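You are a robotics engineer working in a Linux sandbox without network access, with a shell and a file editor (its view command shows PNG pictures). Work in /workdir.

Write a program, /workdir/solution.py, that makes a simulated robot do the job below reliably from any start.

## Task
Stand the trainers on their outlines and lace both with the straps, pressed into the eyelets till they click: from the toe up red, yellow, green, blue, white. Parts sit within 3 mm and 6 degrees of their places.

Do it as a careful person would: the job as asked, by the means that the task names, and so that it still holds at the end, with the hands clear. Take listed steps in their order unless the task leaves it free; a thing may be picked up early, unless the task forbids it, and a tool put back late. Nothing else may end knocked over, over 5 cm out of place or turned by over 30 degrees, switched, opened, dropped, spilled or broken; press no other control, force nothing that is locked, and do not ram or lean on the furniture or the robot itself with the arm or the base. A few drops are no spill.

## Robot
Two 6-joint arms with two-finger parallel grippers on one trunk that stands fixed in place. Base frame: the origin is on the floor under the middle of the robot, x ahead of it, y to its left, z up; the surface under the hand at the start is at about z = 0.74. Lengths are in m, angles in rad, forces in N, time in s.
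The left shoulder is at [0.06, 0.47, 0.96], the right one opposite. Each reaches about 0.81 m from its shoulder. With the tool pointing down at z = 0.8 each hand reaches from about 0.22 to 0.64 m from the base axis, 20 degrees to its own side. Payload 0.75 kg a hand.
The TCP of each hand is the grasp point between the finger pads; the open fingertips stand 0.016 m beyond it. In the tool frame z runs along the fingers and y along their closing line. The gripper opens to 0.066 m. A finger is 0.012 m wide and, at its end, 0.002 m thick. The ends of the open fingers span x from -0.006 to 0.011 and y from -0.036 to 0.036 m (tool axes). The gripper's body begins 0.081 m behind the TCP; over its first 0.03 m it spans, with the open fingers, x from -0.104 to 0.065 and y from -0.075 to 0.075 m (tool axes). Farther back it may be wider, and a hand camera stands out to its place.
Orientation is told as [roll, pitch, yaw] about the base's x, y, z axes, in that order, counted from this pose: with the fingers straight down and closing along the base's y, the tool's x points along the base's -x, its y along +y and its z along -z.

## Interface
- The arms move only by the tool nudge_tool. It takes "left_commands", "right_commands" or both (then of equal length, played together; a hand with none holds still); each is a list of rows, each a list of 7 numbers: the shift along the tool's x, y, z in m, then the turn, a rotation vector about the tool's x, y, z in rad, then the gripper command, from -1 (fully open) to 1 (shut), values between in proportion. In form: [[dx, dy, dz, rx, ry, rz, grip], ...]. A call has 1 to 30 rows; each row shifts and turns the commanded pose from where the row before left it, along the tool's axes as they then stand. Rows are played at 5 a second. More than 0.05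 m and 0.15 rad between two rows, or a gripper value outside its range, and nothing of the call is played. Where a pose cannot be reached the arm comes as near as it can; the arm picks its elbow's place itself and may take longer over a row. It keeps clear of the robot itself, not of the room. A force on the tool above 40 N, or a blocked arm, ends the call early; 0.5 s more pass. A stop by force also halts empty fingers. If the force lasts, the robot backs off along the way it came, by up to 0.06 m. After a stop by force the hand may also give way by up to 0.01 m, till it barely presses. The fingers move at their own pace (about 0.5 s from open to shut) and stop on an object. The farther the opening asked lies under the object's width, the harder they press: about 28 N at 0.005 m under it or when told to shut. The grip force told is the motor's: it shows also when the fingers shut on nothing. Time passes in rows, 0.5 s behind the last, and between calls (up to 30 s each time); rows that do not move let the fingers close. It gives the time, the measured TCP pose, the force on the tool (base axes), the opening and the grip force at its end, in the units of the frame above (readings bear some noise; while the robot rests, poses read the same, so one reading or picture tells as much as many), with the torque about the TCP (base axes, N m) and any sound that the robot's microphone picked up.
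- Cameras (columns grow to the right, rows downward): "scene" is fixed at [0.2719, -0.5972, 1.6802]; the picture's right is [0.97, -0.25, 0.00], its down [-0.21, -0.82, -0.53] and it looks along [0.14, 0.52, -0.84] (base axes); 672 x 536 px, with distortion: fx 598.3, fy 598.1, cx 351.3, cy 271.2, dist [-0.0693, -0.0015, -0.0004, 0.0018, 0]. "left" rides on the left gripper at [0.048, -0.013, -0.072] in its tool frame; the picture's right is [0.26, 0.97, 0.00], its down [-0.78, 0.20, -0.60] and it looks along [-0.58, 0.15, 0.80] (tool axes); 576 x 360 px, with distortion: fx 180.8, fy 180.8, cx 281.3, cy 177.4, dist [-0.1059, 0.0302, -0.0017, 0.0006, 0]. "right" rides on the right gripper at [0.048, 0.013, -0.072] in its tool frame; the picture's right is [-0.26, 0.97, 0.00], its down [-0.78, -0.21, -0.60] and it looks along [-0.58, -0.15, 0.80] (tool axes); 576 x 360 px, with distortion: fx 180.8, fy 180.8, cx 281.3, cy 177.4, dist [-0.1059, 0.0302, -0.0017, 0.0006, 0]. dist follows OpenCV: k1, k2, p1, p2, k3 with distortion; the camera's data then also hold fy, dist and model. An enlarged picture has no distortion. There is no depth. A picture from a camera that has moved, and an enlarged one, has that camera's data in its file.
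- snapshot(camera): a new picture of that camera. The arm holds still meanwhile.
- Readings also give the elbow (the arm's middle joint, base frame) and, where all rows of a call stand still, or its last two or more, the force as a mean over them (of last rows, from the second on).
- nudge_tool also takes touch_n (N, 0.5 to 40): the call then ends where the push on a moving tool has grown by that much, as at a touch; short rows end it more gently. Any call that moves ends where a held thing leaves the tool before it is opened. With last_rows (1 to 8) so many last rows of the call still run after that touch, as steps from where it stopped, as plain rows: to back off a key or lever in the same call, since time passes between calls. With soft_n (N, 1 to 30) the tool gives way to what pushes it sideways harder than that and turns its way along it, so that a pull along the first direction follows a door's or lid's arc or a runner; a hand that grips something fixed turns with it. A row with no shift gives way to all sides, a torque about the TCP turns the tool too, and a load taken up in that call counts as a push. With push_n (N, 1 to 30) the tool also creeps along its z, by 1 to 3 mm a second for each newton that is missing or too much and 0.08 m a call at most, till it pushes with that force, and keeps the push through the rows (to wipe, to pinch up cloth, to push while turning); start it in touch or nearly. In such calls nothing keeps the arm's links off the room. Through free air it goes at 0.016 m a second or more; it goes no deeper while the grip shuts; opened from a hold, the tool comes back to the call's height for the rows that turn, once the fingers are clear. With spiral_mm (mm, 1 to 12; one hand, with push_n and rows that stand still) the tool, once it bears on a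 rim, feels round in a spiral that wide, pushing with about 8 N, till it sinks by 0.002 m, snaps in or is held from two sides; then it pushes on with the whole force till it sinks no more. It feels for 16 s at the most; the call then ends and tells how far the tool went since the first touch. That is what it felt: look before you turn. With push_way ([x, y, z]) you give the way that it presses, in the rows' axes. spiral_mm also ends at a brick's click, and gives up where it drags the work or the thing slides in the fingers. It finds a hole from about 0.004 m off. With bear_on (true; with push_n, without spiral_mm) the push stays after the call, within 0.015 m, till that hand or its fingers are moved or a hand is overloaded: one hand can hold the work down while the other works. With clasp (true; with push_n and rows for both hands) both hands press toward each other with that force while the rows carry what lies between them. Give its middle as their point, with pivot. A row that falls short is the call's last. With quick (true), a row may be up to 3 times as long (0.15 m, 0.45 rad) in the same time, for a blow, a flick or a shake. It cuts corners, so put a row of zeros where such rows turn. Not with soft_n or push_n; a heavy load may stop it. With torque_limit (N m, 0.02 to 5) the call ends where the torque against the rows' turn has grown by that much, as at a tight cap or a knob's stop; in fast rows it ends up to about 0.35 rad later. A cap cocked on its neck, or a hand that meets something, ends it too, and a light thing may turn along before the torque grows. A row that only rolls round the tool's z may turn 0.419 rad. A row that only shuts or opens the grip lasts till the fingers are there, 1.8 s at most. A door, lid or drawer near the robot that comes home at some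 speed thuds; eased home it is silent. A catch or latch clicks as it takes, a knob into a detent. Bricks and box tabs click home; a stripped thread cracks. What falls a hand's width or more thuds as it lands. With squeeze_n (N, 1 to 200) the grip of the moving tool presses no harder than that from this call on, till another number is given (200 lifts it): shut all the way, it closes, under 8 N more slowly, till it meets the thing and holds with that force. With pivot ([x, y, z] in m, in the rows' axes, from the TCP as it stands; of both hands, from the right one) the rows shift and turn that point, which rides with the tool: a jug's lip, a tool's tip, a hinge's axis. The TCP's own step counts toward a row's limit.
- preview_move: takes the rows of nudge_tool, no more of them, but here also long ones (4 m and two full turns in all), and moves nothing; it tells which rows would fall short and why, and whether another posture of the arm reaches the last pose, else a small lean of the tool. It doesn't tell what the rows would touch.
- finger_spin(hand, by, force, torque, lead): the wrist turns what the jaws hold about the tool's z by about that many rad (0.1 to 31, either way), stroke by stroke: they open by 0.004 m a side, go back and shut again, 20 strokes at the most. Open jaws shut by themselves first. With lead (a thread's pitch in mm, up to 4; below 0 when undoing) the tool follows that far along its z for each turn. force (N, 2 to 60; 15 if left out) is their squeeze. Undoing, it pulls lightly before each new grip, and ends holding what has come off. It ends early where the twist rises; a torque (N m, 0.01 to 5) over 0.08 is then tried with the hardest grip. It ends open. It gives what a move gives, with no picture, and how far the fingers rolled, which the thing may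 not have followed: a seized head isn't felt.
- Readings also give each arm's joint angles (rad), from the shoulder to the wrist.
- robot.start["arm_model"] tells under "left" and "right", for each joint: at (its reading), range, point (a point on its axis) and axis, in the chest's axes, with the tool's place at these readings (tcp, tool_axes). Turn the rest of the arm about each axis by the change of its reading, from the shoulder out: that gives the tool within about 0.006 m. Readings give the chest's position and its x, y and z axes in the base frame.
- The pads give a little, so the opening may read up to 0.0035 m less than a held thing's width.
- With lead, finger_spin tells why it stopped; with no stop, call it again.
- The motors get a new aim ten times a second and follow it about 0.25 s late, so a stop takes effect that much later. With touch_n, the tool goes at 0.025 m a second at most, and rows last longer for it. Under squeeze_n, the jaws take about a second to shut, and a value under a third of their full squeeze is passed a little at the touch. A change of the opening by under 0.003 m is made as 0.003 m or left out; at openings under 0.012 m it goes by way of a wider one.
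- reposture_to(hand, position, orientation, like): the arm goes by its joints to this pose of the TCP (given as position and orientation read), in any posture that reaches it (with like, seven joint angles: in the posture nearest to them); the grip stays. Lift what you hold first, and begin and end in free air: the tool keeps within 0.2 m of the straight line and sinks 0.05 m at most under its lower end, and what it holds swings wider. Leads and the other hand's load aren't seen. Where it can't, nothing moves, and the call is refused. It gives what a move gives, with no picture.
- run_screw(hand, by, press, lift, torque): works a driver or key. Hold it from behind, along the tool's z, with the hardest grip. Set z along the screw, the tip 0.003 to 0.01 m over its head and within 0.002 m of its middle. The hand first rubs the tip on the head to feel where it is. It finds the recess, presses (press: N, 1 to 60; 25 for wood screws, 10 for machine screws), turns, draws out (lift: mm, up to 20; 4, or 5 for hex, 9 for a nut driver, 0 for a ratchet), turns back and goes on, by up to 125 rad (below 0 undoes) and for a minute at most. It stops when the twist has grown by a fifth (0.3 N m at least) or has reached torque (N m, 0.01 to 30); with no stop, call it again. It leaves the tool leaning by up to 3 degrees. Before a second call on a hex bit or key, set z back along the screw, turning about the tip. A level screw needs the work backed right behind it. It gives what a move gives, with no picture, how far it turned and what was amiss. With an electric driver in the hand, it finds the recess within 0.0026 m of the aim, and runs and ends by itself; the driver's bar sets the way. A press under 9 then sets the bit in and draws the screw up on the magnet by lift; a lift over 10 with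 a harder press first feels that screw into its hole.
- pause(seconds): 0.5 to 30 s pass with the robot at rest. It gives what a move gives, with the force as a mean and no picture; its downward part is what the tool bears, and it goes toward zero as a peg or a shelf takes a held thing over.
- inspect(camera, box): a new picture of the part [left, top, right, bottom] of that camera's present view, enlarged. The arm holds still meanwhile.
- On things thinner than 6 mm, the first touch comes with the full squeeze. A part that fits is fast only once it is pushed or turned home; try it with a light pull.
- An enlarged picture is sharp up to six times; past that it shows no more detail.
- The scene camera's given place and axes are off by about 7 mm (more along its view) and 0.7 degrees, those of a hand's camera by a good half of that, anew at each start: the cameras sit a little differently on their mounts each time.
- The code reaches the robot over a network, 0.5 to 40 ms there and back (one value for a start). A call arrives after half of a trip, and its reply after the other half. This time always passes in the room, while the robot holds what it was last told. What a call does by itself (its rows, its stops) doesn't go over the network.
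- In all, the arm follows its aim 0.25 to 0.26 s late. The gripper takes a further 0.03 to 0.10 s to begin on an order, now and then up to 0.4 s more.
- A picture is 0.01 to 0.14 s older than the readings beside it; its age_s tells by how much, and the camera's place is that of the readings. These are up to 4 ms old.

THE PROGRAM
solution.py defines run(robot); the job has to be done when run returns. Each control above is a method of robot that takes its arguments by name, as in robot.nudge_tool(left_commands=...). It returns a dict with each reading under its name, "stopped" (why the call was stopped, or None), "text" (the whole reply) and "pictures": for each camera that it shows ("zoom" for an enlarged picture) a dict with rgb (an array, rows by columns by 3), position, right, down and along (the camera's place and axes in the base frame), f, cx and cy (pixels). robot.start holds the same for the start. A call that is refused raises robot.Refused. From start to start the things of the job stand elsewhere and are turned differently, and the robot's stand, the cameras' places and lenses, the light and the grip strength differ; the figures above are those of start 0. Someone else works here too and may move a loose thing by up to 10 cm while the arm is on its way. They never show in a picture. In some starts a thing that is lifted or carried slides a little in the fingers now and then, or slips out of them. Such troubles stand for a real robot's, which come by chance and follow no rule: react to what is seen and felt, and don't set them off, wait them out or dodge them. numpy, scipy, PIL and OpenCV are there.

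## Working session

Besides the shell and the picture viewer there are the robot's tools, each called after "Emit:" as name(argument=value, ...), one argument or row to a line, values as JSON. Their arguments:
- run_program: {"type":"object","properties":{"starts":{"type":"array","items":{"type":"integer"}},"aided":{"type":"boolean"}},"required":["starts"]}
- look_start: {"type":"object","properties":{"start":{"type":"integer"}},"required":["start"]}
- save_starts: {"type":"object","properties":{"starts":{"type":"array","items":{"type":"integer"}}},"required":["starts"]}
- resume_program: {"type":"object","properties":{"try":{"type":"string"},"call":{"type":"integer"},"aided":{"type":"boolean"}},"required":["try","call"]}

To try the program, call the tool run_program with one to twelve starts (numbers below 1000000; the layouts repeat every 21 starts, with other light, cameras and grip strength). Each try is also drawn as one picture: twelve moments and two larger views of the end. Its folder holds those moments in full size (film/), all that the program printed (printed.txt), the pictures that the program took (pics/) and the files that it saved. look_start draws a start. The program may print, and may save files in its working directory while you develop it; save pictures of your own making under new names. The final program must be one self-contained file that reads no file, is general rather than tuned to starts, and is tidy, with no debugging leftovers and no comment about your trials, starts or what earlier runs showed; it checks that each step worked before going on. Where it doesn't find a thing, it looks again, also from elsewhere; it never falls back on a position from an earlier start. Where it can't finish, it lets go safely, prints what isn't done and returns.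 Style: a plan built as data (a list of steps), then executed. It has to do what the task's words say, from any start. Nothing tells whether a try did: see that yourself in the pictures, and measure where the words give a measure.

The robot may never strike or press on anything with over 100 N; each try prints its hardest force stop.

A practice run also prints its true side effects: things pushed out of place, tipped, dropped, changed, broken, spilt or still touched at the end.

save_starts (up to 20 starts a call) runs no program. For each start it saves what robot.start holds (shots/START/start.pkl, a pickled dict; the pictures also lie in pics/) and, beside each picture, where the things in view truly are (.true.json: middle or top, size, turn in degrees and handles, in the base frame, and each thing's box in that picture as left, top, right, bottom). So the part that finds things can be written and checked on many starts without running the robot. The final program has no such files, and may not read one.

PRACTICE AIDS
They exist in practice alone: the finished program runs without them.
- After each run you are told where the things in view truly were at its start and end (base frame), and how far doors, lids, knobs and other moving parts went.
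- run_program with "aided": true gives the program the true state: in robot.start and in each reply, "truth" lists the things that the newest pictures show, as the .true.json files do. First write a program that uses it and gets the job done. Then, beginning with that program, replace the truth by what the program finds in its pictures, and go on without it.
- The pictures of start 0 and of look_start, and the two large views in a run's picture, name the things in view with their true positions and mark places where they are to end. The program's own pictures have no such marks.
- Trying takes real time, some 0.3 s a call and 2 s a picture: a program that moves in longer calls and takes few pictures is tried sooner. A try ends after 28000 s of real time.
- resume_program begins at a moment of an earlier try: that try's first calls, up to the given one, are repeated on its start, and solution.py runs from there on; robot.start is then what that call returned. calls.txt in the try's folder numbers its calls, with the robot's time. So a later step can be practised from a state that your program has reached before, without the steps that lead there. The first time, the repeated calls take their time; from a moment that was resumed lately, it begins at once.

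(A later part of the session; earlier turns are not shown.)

View /workdir/tmp/m.png

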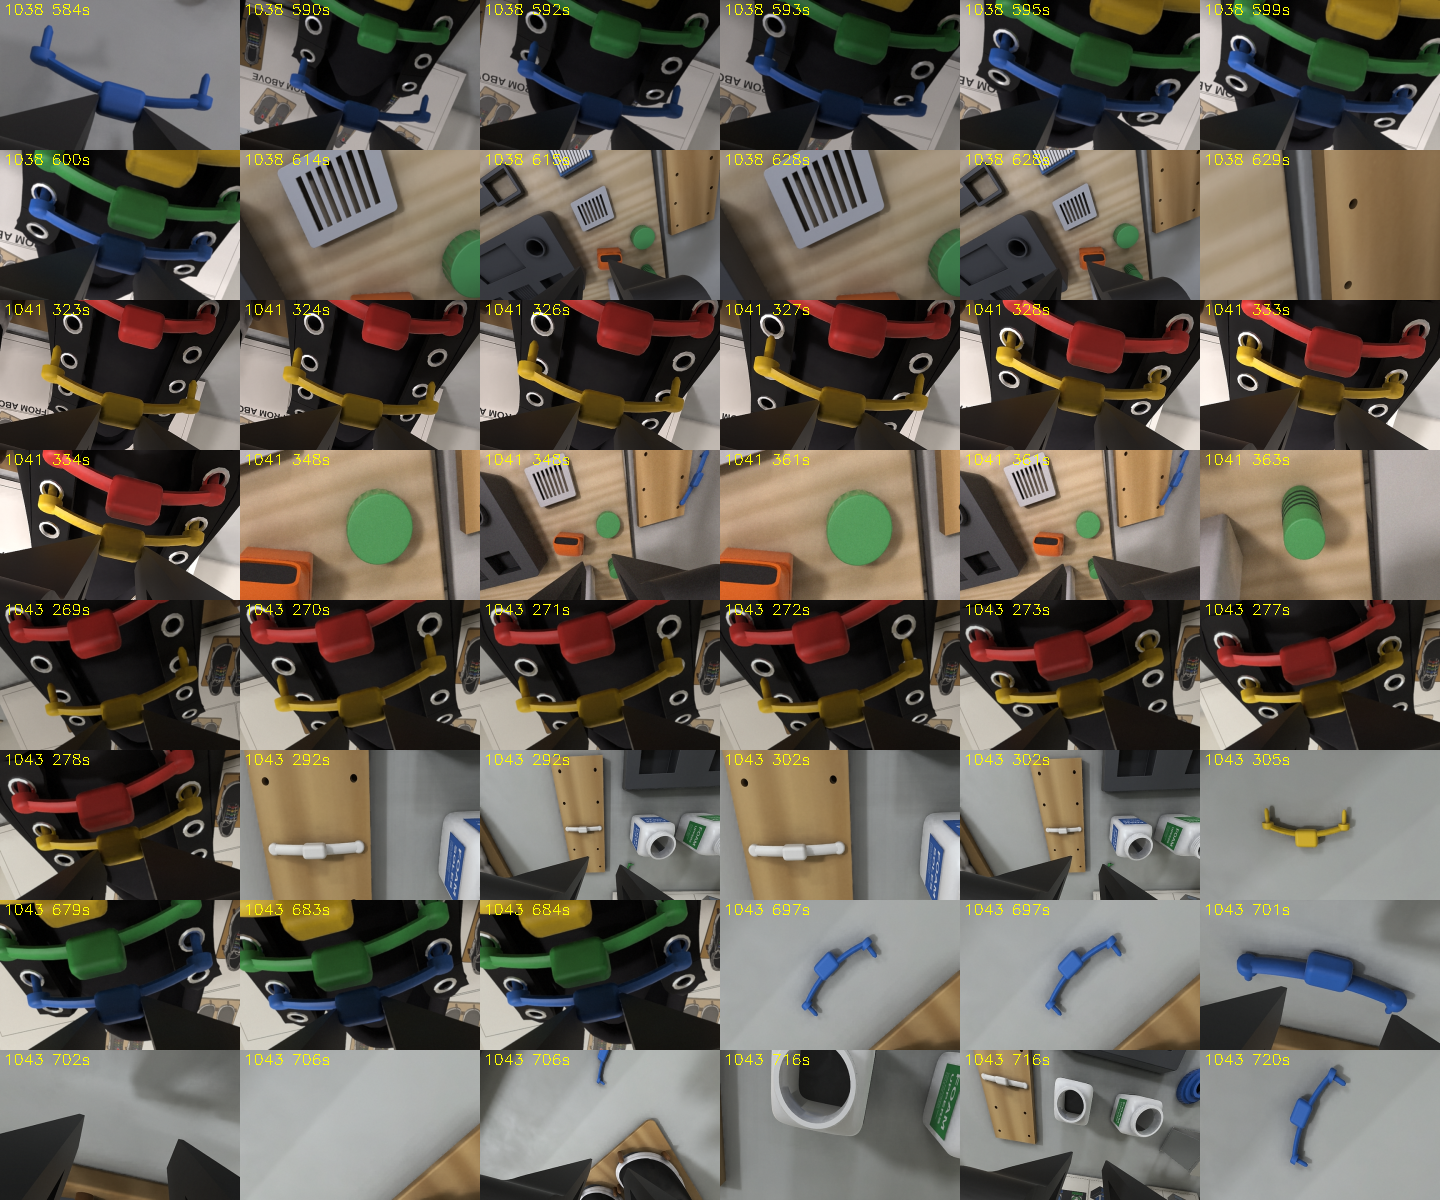

